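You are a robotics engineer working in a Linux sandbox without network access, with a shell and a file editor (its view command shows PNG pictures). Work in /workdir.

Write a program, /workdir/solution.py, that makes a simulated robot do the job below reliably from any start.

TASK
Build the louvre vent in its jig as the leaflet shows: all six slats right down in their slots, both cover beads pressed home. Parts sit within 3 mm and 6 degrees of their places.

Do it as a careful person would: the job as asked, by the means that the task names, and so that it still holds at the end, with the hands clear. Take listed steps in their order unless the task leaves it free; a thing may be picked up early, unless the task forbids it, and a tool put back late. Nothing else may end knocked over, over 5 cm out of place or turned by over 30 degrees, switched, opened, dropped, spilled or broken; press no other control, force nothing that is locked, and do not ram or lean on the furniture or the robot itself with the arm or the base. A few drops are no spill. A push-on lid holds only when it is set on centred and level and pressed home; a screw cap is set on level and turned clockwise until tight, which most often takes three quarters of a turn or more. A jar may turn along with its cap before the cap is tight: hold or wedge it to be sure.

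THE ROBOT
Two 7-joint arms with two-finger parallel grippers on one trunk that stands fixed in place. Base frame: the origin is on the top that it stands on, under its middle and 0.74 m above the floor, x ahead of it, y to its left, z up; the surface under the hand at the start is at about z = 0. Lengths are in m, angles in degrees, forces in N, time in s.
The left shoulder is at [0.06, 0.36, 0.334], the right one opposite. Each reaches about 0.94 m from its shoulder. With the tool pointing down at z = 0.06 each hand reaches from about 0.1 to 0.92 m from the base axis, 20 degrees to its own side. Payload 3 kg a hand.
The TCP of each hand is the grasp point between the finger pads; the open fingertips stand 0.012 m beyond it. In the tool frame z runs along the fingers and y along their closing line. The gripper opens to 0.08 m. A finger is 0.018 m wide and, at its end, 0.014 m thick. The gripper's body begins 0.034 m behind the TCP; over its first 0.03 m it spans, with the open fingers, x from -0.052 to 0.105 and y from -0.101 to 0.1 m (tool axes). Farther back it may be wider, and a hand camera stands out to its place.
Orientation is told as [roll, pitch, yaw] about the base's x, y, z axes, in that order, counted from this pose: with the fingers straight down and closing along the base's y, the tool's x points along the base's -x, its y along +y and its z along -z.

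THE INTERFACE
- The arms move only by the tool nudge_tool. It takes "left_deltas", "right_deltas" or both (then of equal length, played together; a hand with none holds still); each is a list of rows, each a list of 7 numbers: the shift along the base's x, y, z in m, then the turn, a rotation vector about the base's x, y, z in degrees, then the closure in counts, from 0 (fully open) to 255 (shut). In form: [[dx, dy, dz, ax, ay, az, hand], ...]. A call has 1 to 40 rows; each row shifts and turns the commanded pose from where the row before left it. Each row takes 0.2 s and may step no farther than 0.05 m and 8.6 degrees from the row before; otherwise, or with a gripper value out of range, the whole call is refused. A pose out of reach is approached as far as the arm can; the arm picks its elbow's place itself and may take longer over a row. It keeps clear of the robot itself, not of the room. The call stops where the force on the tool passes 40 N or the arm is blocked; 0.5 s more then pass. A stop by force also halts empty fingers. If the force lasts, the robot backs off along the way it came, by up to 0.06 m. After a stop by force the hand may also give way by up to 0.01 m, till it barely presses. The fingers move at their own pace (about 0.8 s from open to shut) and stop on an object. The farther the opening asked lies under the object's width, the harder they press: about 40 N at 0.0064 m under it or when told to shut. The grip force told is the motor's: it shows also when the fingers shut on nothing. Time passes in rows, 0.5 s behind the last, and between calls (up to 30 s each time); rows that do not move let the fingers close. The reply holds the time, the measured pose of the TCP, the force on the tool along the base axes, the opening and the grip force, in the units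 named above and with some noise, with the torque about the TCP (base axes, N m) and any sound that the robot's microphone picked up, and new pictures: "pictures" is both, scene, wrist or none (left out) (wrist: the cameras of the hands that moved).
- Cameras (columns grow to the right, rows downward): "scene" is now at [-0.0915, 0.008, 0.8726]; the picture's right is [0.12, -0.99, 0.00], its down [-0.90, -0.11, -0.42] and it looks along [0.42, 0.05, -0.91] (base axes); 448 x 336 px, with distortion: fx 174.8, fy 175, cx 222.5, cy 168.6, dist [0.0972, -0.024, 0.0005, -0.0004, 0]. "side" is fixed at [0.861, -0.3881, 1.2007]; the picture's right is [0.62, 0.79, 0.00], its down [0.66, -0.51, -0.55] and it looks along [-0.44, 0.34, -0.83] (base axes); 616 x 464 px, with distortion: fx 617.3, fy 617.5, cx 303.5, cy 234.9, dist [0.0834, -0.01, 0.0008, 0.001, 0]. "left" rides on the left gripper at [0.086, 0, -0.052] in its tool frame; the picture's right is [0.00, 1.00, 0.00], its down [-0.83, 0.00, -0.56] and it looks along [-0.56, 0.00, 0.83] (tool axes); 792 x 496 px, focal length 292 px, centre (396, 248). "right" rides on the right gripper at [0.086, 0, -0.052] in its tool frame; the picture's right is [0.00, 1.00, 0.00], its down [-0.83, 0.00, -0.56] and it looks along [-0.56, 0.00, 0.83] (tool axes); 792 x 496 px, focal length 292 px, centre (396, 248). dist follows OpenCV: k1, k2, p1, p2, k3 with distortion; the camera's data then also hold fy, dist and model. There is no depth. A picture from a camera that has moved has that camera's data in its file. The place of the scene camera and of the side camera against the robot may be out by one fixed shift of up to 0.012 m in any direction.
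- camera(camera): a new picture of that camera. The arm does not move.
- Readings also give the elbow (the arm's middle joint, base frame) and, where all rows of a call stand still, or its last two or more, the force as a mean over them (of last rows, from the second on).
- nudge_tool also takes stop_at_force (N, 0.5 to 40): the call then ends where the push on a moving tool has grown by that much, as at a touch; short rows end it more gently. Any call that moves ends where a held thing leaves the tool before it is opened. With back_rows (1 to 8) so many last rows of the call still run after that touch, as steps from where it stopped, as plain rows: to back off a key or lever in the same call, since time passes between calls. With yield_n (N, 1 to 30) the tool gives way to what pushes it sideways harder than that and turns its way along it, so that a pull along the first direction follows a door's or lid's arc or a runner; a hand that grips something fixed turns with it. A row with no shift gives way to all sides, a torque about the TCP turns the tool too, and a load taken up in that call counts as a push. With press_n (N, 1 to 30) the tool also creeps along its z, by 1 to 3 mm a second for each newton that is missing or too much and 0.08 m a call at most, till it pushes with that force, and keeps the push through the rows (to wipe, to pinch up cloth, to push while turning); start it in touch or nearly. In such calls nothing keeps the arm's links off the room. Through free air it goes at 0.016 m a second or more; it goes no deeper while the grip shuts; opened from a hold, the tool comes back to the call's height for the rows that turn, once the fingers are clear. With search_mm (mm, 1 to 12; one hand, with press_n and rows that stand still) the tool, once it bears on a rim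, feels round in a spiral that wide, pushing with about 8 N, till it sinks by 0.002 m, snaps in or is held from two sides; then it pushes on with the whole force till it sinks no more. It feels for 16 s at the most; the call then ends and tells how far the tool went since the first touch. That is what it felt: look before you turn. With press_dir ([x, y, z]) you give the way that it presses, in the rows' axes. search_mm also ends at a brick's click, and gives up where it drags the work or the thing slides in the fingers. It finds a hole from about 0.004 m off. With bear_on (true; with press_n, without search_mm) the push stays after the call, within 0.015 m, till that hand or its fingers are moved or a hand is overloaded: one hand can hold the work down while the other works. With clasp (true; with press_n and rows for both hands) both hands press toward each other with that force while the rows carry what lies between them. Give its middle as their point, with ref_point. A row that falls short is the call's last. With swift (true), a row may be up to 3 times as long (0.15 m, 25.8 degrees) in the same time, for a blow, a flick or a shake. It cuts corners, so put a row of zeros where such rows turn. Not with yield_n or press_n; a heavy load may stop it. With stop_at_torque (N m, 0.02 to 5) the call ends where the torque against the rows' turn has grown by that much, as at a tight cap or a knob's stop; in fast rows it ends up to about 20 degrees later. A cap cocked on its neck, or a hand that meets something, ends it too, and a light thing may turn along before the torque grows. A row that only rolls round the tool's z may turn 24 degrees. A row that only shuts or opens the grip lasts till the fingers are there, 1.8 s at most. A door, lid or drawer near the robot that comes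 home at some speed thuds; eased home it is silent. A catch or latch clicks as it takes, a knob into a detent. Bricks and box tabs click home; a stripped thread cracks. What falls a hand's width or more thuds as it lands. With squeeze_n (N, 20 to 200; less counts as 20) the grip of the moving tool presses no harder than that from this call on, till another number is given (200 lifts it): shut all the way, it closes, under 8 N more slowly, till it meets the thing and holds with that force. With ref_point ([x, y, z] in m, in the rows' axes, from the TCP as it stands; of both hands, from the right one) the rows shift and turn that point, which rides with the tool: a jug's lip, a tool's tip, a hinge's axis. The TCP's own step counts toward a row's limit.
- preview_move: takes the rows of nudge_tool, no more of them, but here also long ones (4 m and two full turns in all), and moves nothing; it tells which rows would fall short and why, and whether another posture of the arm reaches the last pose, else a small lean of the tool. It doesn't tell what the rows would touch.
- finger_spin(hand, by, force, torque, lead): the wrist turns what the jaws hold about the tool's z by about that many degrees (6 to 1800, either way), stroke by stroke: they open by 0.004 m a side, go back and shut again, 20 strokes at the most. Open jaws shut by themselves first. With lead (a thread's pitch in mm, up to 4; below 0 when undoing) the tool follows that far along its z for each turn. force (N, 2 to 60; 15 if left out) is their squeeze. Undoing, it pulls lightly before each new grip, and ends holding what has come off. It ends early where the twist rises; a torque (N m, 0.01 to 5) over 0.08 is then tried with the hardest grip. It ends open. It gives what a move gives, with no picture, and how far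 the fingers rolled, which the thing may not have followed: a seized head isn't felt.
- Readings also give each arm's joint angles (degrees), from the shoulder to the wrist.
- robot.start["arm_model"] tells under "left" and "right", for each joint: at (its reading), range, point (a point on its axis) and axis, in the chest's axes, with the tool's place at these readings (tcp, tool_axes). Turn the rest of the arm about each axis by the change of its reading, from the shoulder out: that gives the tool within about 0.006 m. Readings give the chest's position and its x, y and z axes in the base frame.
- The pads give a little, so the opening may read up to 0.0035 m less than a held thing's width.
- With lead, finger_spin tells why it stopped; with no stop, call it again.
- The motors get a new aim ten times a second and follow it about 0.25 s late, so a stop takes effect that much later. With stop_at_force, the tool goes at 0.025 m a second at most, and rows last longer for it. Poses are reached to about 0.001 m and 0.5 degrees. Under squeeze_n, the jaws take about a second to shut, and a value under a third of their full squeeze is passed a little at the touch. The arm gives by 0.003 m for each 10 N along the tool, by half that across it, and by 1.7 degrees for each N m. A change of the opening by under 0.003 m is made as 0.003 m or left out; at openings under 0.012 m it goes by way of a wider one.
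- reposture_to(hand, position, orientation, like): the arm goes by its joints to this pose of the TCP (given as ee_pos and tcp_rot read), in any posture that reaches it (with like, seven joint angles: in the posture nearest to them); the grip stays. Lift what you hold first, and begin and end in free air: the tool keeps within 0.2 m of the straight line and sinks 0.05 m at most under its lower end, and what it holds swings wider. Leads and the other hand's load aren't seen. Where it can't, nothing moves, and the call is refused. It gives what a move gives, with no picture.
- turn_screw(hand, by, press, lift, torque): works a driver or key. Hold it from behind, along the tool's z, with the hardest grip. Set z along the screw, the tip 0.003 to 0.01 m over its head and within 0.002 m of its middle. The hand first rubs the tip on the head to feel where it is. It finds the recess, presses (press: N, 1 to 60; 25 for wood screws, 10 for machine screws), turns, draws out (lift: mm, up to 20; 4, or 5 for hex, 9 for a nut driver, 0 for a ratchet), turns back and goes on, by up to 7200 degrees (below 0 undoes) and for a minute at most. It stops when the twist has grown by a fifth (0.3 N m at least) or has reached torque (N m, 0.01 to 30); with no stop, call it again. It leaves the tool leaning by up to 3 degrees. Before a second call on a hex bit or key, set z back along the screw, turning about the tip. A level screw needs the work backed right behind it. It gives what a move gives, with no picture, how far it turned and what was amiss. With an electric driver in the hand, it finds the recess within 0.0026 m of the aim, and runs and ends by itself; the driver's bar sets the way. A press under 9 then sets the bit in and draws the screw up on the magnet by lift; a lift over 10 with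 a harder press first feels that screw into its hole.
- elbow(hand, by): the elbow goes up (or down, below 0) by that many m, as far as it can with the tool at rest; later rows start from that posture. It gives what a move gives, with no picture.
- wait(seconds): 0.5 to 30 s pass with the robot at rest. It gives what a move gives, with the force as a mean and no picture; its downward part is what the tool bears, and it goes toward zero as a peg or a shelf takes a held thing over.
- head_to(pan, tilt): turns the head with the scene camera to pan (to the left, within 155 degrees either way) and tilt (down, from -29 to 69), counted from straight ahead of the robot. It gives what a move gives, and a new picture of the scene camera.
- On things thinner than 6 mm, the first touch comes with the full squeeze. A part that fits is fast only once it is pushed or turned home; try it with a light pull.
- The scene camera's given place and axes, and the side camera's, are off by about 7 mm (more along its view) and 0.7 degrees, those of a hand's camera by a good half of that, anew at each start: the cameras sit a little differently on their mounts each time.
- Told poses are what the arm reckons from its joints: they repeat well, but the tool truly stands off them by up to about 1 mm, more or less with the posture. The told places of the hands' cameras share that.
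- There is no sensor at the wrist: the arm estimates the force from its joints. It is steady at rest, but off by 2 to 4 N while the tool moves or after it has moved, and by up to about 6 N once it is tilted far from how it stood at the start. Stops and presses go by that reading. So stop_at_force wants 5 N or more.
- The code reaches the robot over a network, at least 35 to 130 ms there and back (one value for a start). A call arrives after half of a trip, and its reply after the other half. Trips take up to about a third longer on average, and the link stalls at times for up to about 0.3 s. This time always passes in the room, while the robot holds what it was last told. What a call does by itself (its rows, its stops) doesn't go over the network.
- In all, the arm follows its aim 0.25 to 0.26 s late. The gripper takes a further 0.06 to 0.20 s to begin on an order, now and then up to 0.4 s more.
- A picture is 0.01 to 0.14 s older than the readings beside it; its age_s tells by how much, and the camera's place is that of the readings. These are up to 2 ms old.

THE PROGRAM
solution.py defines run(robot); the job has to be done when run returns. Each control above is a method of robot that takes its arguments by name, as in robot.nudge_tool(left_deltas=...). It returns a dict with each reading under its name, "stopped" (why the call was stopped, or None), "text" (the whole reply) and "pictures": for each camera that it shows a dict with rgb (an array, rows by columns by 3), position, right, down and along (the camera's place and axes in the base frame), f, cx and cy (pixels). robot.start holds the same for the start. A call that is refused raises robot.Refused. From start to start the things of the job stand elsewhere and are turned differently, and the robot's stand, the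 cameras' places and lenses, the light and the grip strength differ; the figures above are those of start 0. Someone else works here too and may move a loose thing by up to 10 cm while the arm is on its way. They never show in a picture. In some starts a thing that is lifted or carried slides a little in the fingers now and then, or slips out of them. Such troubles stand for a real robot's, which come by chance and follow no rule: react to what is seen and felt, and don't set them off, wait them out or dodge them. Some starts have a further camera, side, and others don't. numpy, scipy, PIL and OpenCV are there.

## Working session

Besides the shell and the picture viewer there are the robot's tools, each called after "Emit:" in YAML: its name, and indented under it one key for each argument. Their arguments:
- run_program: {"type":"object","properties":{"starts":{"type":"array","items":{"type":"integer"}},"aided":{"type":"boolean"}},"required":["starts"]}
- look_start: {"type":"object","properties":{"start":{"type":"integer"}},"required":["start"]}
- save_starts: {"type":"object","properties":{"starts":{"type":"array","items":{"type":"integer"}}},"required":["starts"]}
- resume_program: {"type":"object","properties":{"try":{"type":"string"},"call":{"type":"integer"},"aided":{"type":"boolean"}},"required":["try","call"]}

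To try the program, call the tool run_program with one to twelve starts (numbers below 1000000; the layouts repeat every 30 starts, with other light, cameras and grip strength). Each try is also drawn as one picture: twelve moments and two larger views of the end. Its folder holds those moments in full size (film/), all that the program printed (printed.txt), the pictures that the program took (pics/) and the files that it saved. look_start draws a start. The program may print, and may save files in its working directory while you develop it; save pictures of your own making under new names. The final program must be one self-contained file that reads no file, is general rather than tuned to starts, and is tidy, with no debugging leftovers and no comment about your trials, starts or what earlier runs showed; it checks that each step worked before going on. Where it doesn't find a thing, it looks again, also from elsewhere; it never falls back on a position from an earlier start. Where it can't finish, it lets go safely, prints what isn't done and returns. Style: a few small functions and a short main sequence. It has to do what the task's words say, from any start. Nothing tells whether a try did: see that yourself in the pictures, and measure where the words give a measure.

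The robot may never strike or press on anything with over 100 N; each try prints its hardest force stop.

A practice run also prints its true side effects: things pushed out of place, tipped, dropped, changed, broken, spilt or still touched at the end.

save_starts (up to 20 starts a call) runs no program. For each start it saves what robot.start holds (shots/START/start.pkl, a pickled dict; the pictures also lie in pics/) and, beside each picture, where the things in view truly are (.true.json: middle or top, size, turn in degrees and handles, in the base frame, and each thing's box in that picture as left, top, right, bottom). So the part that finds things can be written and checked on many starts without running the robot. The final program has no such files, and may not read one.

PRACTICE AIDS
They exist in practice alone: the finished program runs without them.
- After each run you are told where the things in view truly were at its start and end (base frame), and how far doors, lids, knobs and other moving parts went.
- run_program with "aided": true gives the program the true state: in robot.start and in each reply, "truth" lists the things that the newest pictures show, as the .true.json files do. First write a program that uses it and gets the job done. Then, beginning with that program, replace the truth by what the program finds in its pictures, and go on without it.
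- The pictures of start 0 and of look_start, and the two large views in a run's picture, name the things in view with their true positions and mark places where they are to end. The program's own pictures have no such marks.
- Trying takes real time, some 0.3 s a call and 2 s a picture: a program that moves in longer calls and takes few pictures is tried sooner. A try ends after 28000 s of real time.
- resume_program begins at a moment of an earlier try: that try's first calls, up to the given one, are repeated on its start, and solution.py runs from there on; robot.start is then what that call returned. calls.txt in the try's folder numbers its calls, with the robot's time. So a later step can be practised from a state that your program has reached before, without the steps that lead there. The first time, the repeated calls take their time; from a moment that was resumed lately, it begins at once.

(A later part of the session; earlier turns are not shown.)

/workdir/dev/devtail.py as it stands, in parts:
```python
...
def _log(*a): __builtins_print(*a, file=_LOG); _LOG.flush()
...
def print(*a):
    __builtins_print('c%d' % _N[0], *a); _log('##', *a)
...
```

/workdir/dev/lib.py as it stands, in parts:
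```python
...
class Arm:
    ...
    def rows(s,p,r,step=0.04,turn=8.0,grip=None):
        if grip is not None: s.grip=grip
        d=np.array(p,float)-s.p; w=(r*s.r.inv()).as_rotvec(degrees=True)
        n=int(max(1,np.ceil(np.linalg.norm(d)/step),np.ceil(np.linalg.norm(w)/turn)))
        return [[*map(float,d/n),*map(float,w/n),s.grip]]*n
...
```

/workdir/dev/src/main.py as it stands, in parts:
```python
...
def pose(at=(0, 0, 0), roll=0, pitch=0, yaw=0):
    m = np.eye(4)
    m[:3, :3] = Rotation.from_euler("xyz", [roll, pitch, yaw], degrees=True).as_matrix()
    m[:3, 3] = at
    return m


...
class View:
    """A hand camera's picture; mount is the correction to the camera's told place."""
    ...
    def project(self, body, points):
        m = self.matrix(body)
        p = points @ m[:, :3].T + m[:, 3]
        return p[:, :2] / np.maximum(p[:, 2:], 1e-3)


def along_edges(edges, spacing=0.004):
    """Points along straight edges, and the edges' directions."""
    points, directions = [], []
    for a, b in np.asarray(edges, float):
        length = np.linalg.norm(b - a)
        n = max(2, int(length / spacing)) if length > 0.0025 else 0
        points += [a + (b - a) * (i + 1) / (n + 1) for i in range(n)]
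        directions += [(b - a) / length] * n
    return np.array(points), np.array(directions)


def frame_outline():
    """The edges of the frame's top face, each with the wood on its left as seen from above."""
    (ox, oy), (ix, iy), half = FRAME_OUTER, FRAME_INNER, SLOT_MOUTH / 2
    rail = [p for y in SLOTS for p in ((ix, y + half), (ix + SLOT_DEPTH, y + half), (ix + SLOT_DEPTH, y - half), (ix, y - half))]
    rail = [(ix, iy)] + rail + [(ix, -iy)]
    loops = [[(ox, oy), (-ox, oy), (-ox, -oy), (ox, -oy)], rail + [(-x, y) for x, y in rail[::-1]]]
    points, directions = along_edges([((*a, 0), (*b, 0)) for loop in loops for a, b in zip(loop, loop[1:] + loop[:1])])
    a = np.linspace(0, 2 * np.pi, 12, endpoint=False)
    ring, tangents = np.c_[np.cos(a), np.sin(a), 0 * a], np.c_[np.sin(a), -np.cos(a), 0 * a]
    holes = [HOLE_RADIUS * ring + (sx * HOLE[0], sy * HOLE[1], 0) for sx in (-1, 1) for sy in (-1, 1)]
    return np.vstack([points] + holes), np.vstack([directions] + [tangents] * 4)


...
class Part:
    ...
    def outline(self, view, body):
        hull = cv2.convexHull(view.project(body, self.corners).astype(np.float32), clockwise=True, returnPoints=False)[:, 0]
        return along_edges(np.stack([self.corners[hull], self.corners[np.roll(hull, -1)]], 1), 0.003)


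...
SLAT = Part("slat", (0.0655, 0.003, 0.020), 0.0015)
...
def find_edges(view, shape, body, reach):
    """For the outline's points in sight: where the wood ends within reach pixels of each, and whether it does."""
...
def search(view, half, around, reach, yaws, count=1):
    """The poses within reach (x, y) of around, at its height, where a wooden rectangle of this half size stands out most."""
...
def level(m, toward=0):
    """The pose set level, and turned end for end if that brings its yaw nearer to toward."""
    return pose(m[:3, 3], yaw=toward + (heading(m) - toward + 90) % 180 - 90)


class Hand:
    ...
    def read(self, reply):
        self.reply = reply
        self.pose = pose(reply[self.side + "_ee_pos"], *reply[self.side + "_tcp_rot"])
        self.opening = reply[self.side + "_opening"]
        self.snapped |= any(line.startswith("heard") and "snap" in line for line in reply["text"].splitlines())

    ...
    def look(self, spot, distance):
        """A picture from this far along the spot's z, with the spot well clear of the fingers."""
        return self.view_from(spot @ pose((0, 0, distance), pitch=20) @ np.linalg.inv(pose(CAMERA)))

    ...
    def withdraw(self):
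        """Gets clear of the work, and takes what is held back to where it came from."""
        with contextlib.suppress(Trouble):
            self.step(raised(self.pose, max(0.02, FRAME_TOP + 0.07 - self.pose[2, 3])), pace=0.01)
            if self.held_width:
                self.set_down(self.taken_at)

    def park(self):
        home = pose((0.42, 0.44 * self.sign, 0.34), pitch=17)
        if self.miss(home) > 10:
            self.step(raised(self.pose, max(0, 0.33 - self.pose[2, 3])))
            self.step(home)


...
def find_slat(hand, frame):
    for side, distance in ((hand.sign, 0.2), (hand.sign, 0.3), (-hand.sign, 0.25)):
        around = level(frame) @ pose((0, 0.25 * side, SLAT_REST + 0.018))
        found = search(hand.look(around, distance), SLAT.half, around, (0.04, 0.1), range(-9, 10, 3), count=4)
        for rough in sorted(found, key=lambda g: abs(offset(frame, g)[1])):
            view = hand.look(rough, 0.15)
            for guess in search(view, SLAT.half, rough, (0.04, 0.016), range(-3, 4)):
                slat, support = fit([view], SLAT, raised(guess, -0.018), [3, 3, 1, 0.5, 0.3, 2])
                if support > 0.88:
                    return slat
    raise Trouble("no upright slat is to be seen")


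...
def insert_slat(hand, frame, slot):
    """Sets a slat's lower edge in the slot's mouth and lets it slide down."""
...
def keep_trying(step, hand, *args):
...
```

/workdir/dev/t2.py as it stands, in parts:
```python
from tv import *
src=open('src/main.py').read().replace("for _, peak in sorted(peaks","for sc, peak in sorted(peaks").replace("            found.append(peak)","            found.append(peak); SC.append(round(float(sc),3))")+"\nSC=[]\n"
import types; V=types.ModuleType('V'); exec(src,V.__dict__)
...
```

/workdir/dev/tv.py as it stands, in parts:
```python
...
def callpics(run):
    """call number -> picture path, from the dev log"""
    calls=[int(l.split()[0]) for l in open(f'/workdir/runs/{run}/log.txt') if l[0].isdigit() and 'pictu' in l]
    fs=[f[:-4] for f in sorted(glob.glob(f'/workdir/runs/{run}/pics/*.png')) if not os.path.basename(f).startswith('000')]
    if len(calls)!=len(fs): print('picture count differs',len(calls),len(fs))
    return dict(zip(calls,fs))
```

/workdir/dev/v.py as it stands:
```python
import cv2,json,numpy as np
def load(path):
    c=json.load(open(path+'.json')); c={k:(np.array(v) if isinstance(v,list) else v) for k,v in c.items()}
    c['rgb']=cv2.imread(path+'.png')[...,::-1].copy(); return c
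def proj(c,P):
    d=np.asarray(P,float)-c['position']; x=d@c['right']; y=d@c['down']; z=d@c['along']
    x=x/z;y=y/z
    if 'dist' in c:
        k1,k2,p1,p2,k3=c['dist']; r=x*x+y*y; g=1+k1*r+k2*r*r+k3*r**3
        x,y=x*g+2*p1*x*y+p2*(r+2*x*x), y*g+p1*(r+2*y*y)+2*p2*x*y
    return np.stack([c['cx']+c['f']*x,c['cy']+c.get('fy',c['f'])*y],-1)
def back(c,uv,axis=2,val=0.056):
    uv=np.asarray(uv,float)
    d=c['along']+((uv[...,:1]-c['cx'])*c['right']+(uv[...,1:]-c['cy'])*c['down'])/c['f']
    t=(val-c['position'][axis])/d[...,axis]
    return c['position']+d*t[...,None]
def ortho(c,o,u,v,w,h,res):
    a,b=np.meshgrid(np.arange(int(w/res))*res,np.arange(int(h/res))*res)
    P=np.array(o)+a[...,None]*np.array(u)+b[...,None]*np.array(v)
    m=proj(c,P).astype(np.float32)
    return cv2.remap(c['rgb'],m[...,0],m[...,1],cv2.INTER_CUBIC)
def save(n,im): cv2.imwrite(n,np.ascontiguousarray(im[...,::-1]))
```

View /workdir/dev/t.png

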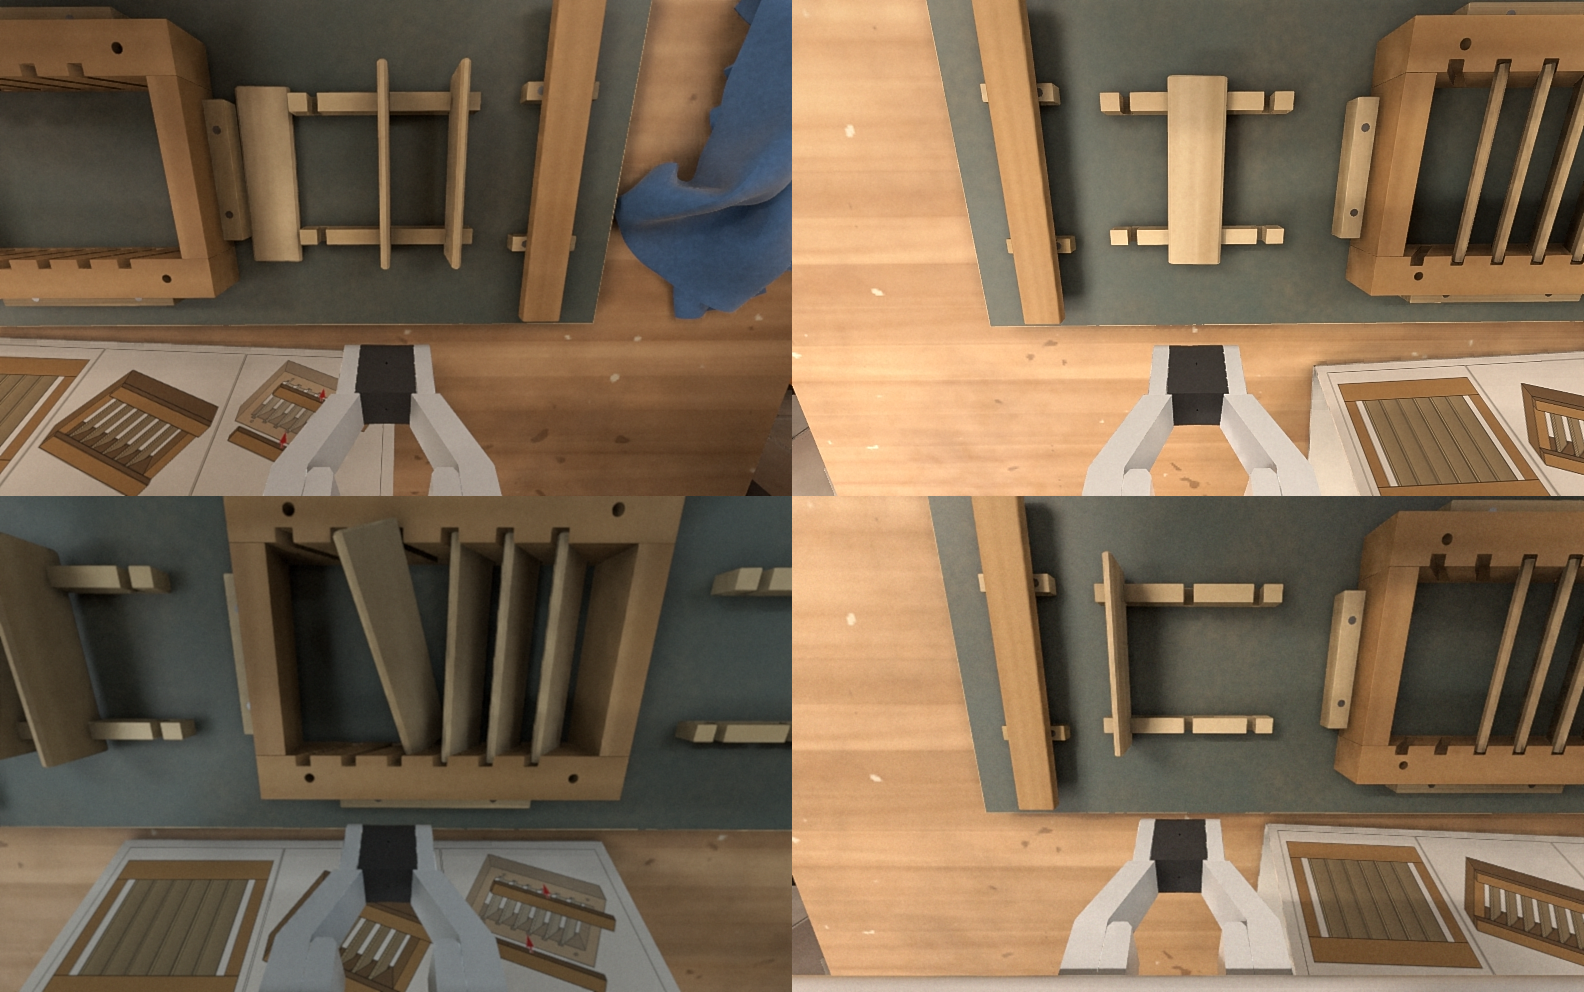

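View /workdir/runs/021_start132/film.png

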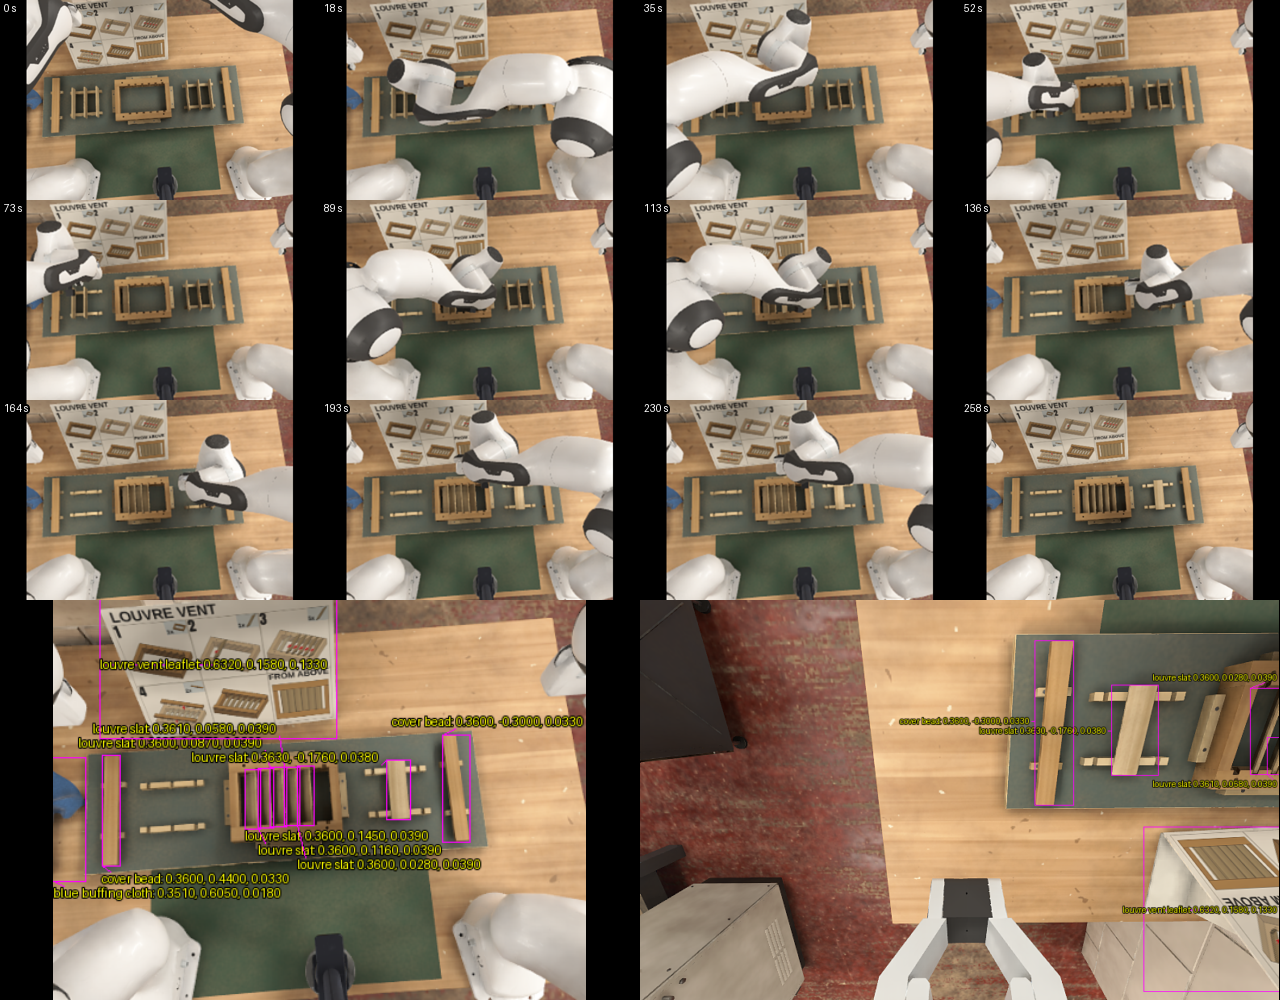

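```bash
cd /workdir/dev && python3 - <<'EOF'
import cv2,numpy as np,glob
fs=sorted(glob.glob('/workdir/shots/*/pics/000_side.png'))
print(len(fs))
ims=[cv2.resize(cv2.imread(f),None,fx=1.3,fy=1.3,interpolation=cv2.INTER_CUBIC) for f in fs[:4]]
h=min(i.shape[0] for i in ims); w=min(i.shape[1] for i in ims); ims=[i[:h,:w] for i in ims]
cv2.imwrite('t.png',np.vstack([np.hstack(ims[:2]),np.hstack(ims[2:])]))
EOF
python3 - <<'EOF'
import pickle
s=pickle.load(open('/workdir/shots/0/start.pkl','rb'))
for j in s['arm_model']['left']['joints'] if isinstance(s['arm_model']['left'],dict) and 'joints' in s['arm_model']['left'] else [s['arm_model']['left']]: print(j)
EOF
```

```text
50
{'at': [-1.6, -15.23, 4.56, 130.56, 1.32, 64.61, 2.26], 'range': [[-164.0, 164.0], [-99.0, 99.0], [-164.0, 164.0], [6.0, 174.0], [-164.0, 164.0], [-33.0, 179.0], [-209.0, 119.0]], 'point': [[0.06, 0.36, 0.0], [0.06, 0.36, 0.0], [-0.023, 0.3577, 0.3049], [0.0565, 0.3533, 0.3265], [0.4385, 0.3365, 0.2365], [0.4385, 0.3365, 0.2365], [0.5264, 0.3331, 0.1296]], 'axis': [[0.0, 0.0, -1.0], [-0.0279, 0.9996, 0.0], [0.2626, 0.0073, -0.9649], [0.0488, 0.9986, 0.0209], [-0.9029, 0.0352, 0.4285], [0.039, 0.9992, 0.0], [-0.0004, 0.0, 1.0]], 'slides': [False, False, False, False, False, False, False], 'tcp': [0.5265, 0.3331, 0.0296], 'tool_axes': [[-1.0, -0.0005, -0.0004], [-0.0005, 1.0, 0.0], [0.0004, 0.0, -1.0]]}
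```

View /workdir/dev/t.png

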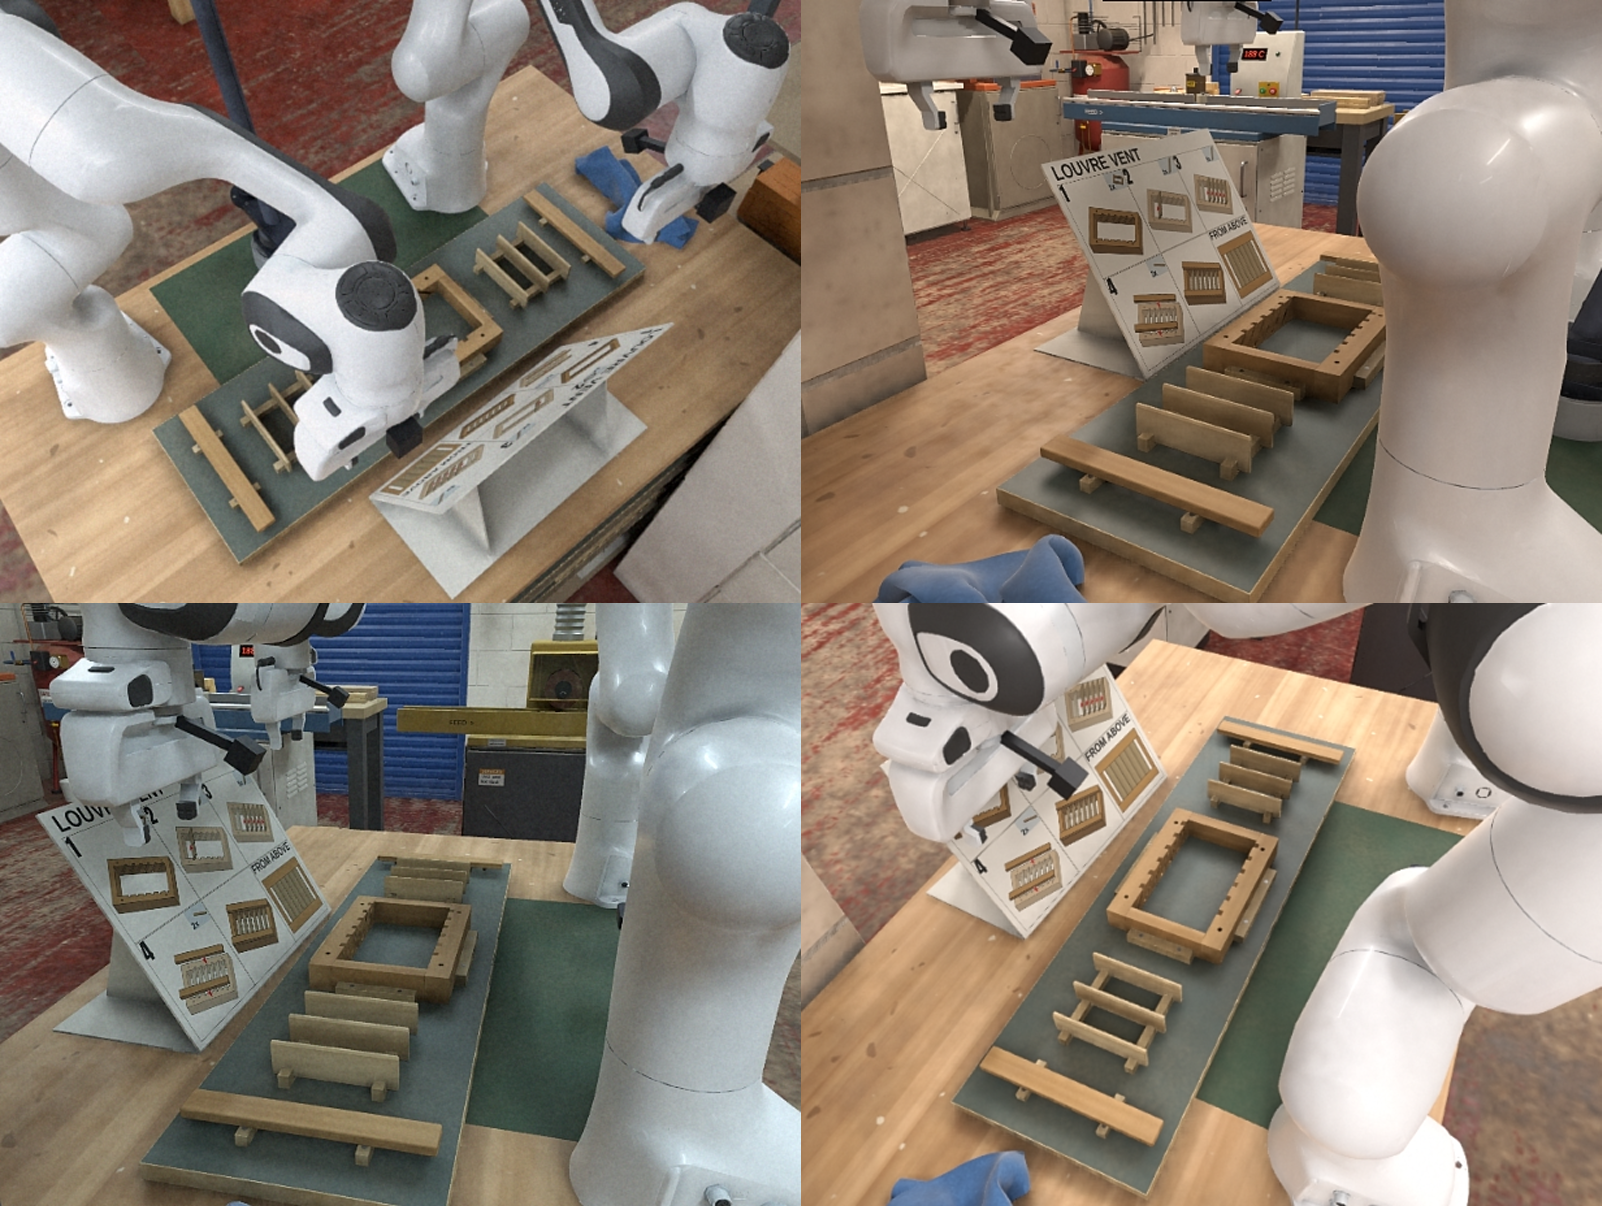

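```bash
cd /workdir/dev && cat > t6.py <<'EOF'
from tv import *
import re
for d in sorted(sum((glob.glob('/workdir/runs/%s_*'%p) for p in sys.argv[1:]),[])):
    out=[];fr=None
    for l in open(d+'/log.txt'):
        m=re.search(r'fit (\w+) \[(\d+)\] sup (\S+).* at \[(.*?)\] \[(.*?)\] ERR \[(.*?)\].*tilt (\d+)',l)
        if not m: continue
        at=np.array(m.group(4).split(),float); err=np.array(m.group(6).split(),float)
        if m.group(1)=='frame': fr=err
        if m.group(1)=='slat' and at[2]<50 and float(m.group(3))>.88: out.append('c%s %+.1f'%(m.group(2),err[0]))
        if m.group(1)=='slat' and at[2]>80: out.append('(%+.1f)'%(err[0]-fr[0]))
    print(d[-8:],' '.join(out))
EOF
python3 t6.py 018 021; cat zoom.py; grep "fit frame \[.*,.*,.*,.*,.*\]" ../runs/021_start121/log.txt | cut -c1-220
```

```text
start101 c21 +0.1 (+0.6) c36 -0.3 (+0.3) c51 -0.1 (+0.2) c68 -0.3 (-0.3) c83 -0.4 (-0.5) c98 -0.2 (-0.6)
start131 c21 -0.1 (+0.3) c36 -0.1 (-0.4) c51 -0.0 (+0.4) c68 -0.8 (-0.5) c83 -0.7 (-0.3) c98 -0.4 (-0.3) c119 -0.4 (+0.5)
start120 c21 +1.1 (-0.5) c36 +1.1 (-0.6) c51 +1.1 (-0.8) c68 -1.1 (-0.1) c83 -0.9 (-0.9) c98 -1.0 (-0.3)
start121 c21 +0.3 (-0.1) c36 +0.2 (+0.4) c51 +0.5 (-0.2) c68 +2.4 (+1.9) c84 +0.6 (+0.5) c111 +0.2 (-0.4) c138 +0.9 (-0.4) c165 +0.5 (-0.2) c194 +1.0 (+0.9)
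start122 c21 +0.8 (+0.4) c36 +0.7 (-0.3) c57 +0.8 (-0.4) c74 +1.1 (-0.7) c89 +1.2 (+0.6) c104 +1.2 (+0.3)
start123 c21 +0.4 (+0.2) c36 +0.4 (+0.5) c51 +0.4 (+0.3) c68 +0.3 (+0.0) c83 +0.8 (-0.1) c98 +0.7 (+0.6)
start124 c21 -0.7 (+0.3) c36 -0.8 (-0.6) c51 -0.7 (+0.1) c68 +0.4 (-0.8) c83 +0.7 (-0.1) c98 +0.7 (-1.0)
start125 c21 -0.8 (-0.3) c36 -0.3 (-0.3) c51 -0.7 (-0.4) c68 +0.6 (-0.1) c83 +0.3 (-0.2) c98 +0.4 (-0.6)
start126 c21 +0.4 (-0.6) c36 +0.4 (-0.1) c51 +0.3 (-0.2) c68 +0.1 (-0.6) c83 +0.4 (-0.6) c98 +0.3 (-0.2)
start127 c21 -0.7 (-0.2) c36 -0.6 (-0.5) c51 -0.6 (+0.0) c68 +1.1 (-0.3) c83 +1.1 (-0.4) c98 +0.8 (-0.5)
start128 c21 +0.1 (+0.4) c36 +0.1 (+0.0) c51 +0.3 (-0.1) c68 +0.5 (+0.3) c83 +0.3 (-0.2) c98 +0.4 (+0.3)
start129 c21 +0.5 (-0.1) c36 +0.7 (-0.2) c51 +0.5 (+0.4) c68 +0.4 (-0.3) c83 +0.4 (+0.5) c98 +0.9 (+0.5)
start130 c21 +0.0 c30 -0.1 (+0.0) c45 -0.1 (+0.0) c62 -0.4 (-0.4) c79 +1.0 (+0.1) c94 +1.1 c116 +1.5 (+0.1)
start132 c21 -1.7 (-0.4) c36 -1.4 (-0.3) c51 -0.9 (+0.3) c68 +0.2 (-0.1) c83 +0.1 (-0.3) c98 +0.2
from tv import *
import pickle,main as V
ims=[]
for run in sys.argv[1:]:
    cp=callpics(run); F=pickle.load(open(f'/workdir/runs/{run}/fits.pkl','rb'))
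    f=[f for f in F if f['name']=='slat' and f['pose'][2,3]>0.08][0]
    pic=load(cp[f['calls'][0]]); v=V.View(pic,f['mount']); S=10
    c=v.project(f['pose'],np.array([[-0.0655,0,0.02]]))[0].round().astype(int); x0,y0=c[0]-20,c[1]-14
    im=cv2.resize(pic['rgb'][y0:y0+40,x0:x0+40],None,fx=S,fy=S,interpolation=cv2.INTER_CUBIC); raw=im.copy()
    for q in v.project(f['pose'],V.SLAT.corners): cv2.circle(im,tuple(((q-(x0,y0)+.5)*S).round().astype(int)),3,(0,255,0),-1)
    ims.append(np.vstack([raw,im]))
save('t.png',np.hstack(ims))
   fit frame [6, 7, 8, 9, 10] sup 0.97 moved [-0.02 -0.03 -1.29 -0.01  0.01 -0.01] at [310.4  19.3  54.7] [-0.  0.  0.] ERR [ 0.4 -0.7 -1.3] true yaw -90.0 tilt 0 mount [ 2.32  3.78  4.18 -0.26 -0.27 -0.14]
   fit frame [14, 15, 16, 17, 18] sup 0.96 moved [-0.02 -0.02 -0.12  0.04  0.01  0.01] at [309.8  20.1  55.9] [0. 0. 0.] ERR [-0.2  0.2 -0.1] true yaw -90.0 tilt 0 mount [  0.7    0.57 -10.55   0.63  -0.04   0.08]
```

```bash
cd /workdir/dev && cat > zoom2.py <<'EOF'
from tv import *
import pickle,main as V
ims=[]
for a in sys.argv[1:]:
    run,c=a.split(':'); c=int(c)
    cp=callpics(run); F=pickle.load(open(f'/workdir/runs/{run}/fits.pkl','rb'))
    f=[f for f in F if f['name']=='slat' and f['calls']==[c]][0]
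    pic=load(cp[c]); v=V.View(pic,f['mount']); S=9; col=[]
    for sx in (-1,1):
        c0=v.project(f['pose'],np.array([[sx*0.0655,0,0.02]]))[0].round().astype(int); x0,y0=c0[0]-16,c0[1]-22
        im=cv2.resize(pic['rgb'][y0:y0+44,x0:x0+32],None,fx=S,fy=S,interpolation=cv2.INTER_CUBIC)
        p,n,at,ok=V.find_edges(v,V.SLAT,f['pose'],2)
        for q in v.project(f['pose'],V.SLAT.corners): cv2.circle(im,tuple(((q-(x0,y0)+.5)*S).round().astype(int)),2,(0,255,0),-1)
        for q in at[ok]: cv2.circle(im,tuple(((q-(x0,y0)+.5)*S).round().astype(int)),2,(255,0,0),-1)
        col.append(im)
    ims.append(np.vstack(col))
save('t.png',np.hstack(ims))
EOF
python3 zoom2.py 021_start121:68 021_start121:84 021_start121:51 021_start132:21 021_start120:68
```

```text
Traceback (most recent call last):
  File "/workdir/dev/zoom2.py", line 11, in <module>
    im=cv2.resize(pic['rgb'][y0:y0+44,x0:x0+32],None,fx=S,fy=S,interpolation=cv2.INTER_CUBIC)
cv2.error: OpenCV(4.12.0) /io/opencv/modules/imgproc/src/resize.cpp:4208: error: (-215:Assertion failed) !ssize.empty() in function 'resize'
```

View /workdir/dev/t.png

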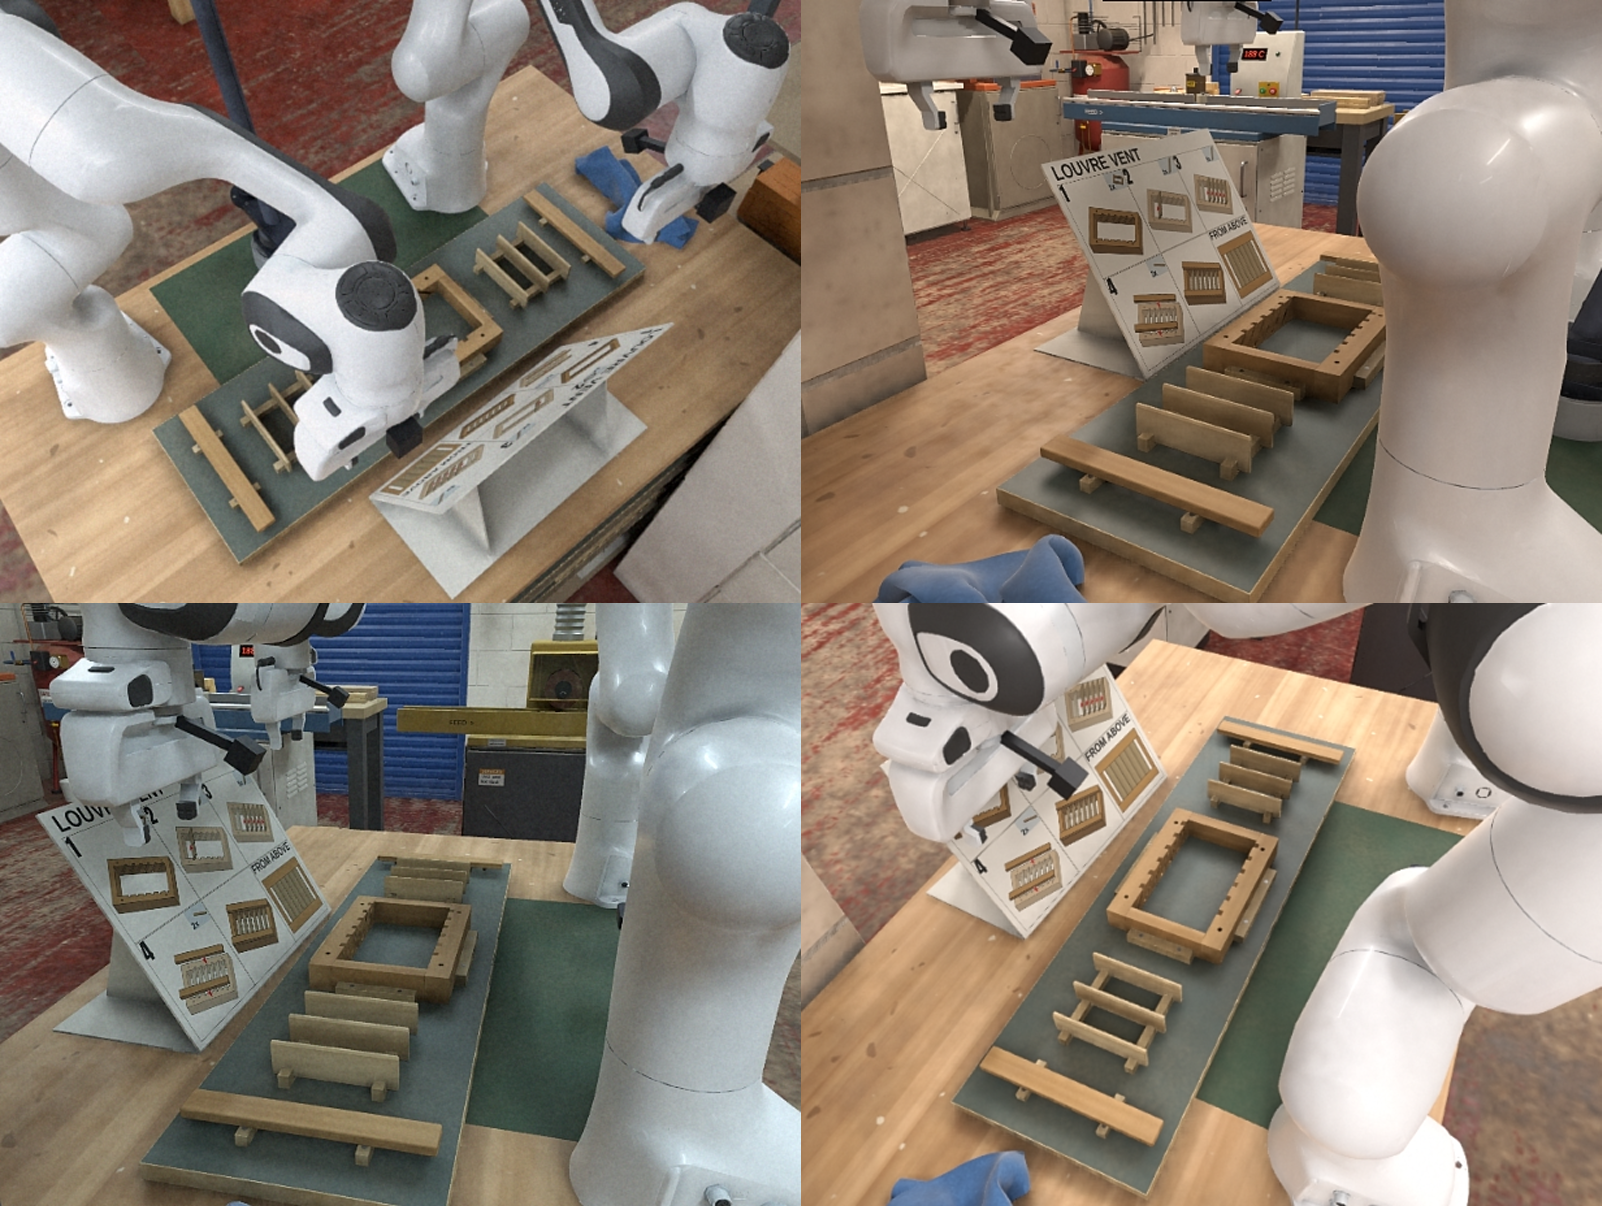

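```bash
cd /workdir/dev && sed -i "s/im=cv2.resize(pic\['rgb'\]\[y0:y0+44,x0:x0+32\]/print(a,c0); im=cv2.resize(np.pad(pic['rgb'],((50,50),(50,50),(0,0)))[y0+50:y0+94,x0+50:x0+82]/" zoom2.py && python3 zoom2.py 021_start121:68 021_start121:84 021_start121:51 021_start132:21 021_start120:68
```

```text
021_start121:68 [395   2]
021_start121:68 [393 292]
021_start121:84 [394   1]
021_start121:84 [393 292]
021_start121:51 [398  40]
021_start121:51 [397 298]
021_start132:21 [400   8]
021_start132:21 [396 301]
021_start120:68 [395  16]
021_start120:68 [397 300]
```

View /workdir/dev/t.png

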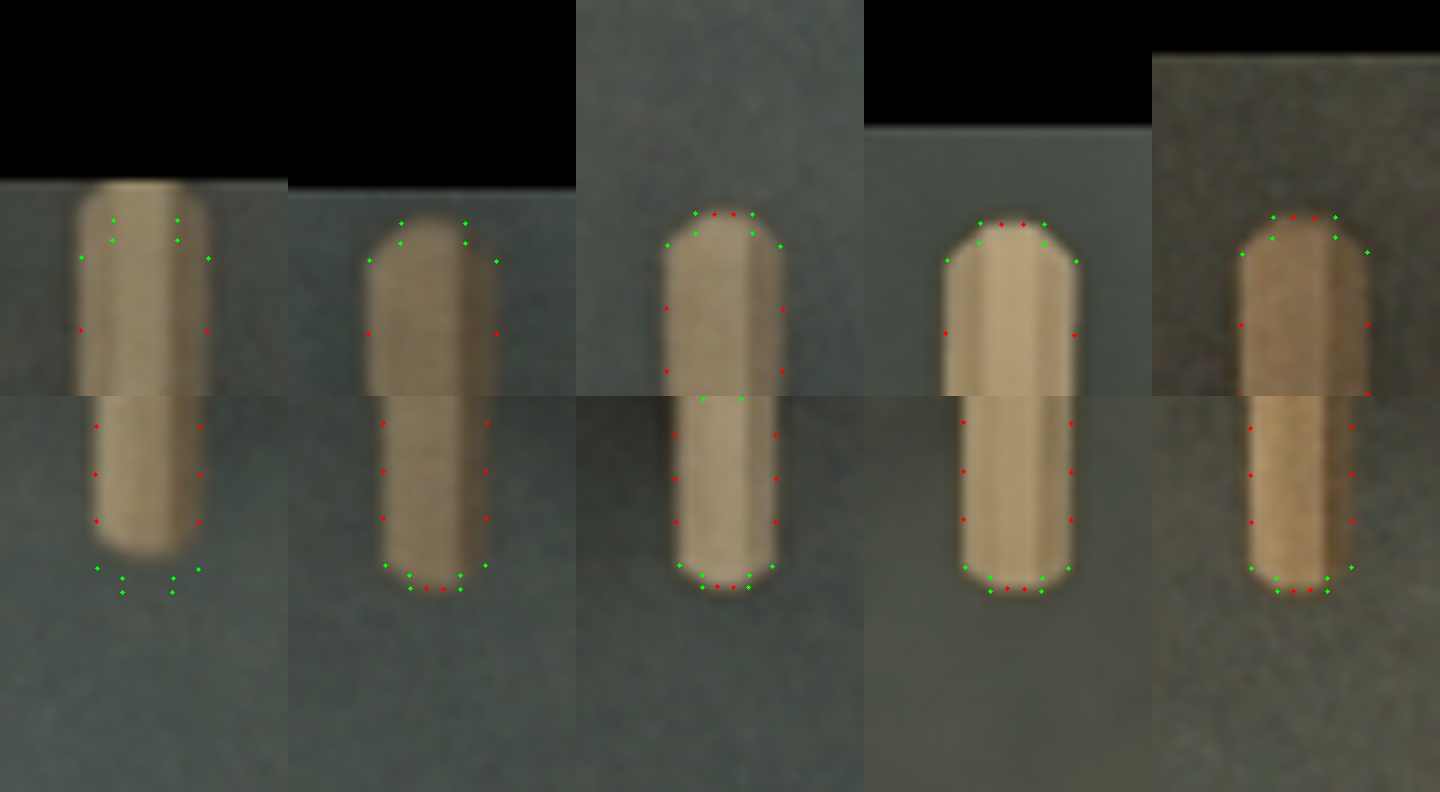

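```bash
cd /workdir/dev && python3 - <<'EOF'
import glob,json,numpy as np
fs=[json.load(open(f))['f'] for f in glob.glob('/workdir/shots/*/pics/000_left.json')+glob.glob('/workdir/shots/*/pics/000_right.json')+glob.glob('/workdir/runs/021*/pics/000_right.json')]
print(len(fs),min(fs),max(fs))
s=open('src/main.py').read()
a=s.index('def along_edges'); b=s.index('def frame_outline')
s=s[:a]+'''def along_edges(edges, spacing, least):
    """Points along straight edges, at least so many on each, and the edges' directions."""
    points, directions = [], []
    for a, b in np.asarray(edges, float):
        length = np.linalg.norm(b - a)
        if length > 0.0025:
            inset, n = min(spacing / length, 1 / 3), max(least, int(length / spacing))
            points += [a + (b - a) * t for t in np.linspace(inset, 1 - inset, n)]
            directions += [(b - a) / length] * n
    return np.array(points), np.array(directions)


'''+s[b:]
s=s.replace("zip(loop, loop[1:] + loop[:1])])","zip(loop, loop[1:] + loop[:1])], 0.004, 2)")
s=s.replace("self.corners[np.roll(hull, -1)]], 1), 0.003)","self.corners[np.roll(hull, -1)]], 1), 0.003, 6)")
s=s.replace("view = hand.look(rough, 0.15)","view = hand.look(rough, 0.175)").replace("[3, 3, 1, 0.5, 0.3, 2])","[8, 3, 1, 0.5, 0.3, 2])")
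s=s.replace("pose((0, 0, distance), pitch=20)","pose((0, 0, distance), pitch=21)")
open('src/main.py','w').write(s)
EOF
cat > exp5.py <<'EOF'


import os as _os, random as _random
_S = int(_os.getcwd().split('start')[-1]) if 'start' in _os.getcwd() else 0
_R = _random.Random(_S)
_DROP = {}
_send = Hand.send
def _dsend(self, rows, **o):
    left = _DROP.get(self.side)
    if self.held_width and left is not None:
        d = np.cumsum([np.linalg.norm(r[:3]) for r in rows])
        if d[-1] > left:
            k = int(np.argmax(d > left)); _DROP[self.side] = None
            wide = int(255 * (1 - (self.held_width + 0.02) / 0.08))
            r = [[*map(float, x), 255 if i < k - 1 else wide] for i, x in enumerate(rows[:k + 3])]
            self.read(self.robot.nudge_tool(**{self.side + '_deltas': r})); self.aim = self.pose
            _log('   DROP')
            return _send(self, [[0] * 6])
        _DROP[self.side] = left - d[-1]
    return _send(self, rows, **o)
Hand.send = _dsend
EOF
cat > exp6.py <<'EOF'


def _run(robot):
    left, right = Hand(robot, "left"), Hand(robot, "right")
    other, frames = {left: right, right: left}, {}
    right.park()
    for hand in (right, left):
        other[hand].park()
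        frames[hand] = keep_trying(calibrate, hand)
    data = []
    for hand, slots in ((left, (0, 1, 2)), (right, (3, 4, 5))):
        other[hand].park(); frame = frames[hand]
        j = _R.choice([0, 0, 1, 2])
        for slot in slots[:j]: keep_trying(insert_slat, hand, frame, slot)
        _DROP[hand.side] = 0.065 + _R.uniform(0.0, 0.13 + 0.05 * j)
        try: insert_slat(hand, frame, slots[j])
        except Trouble: hand.withdraw()
        _DROP[hand.side] = None
        around = level(frame) @ pose((0, 0.15 * hand.sign, -0.01))
        views = [hand.look(around @ pose((0, a, 0)), 0.25) for a in (0.09, -0.09, 0)]
        data.append(dict(side=hand.side, calls=[v.call for v in views], mount=hand.mount.copy(), frame=frame.copy(), truth=_T[0]))
        _pickle.dump(data, open('drops.pkl', 'wb'))
EOF
cat src/main.py devtail.py exp5.py exp6.py > ../solution.py
```

```text
112 291.9 291.9
```

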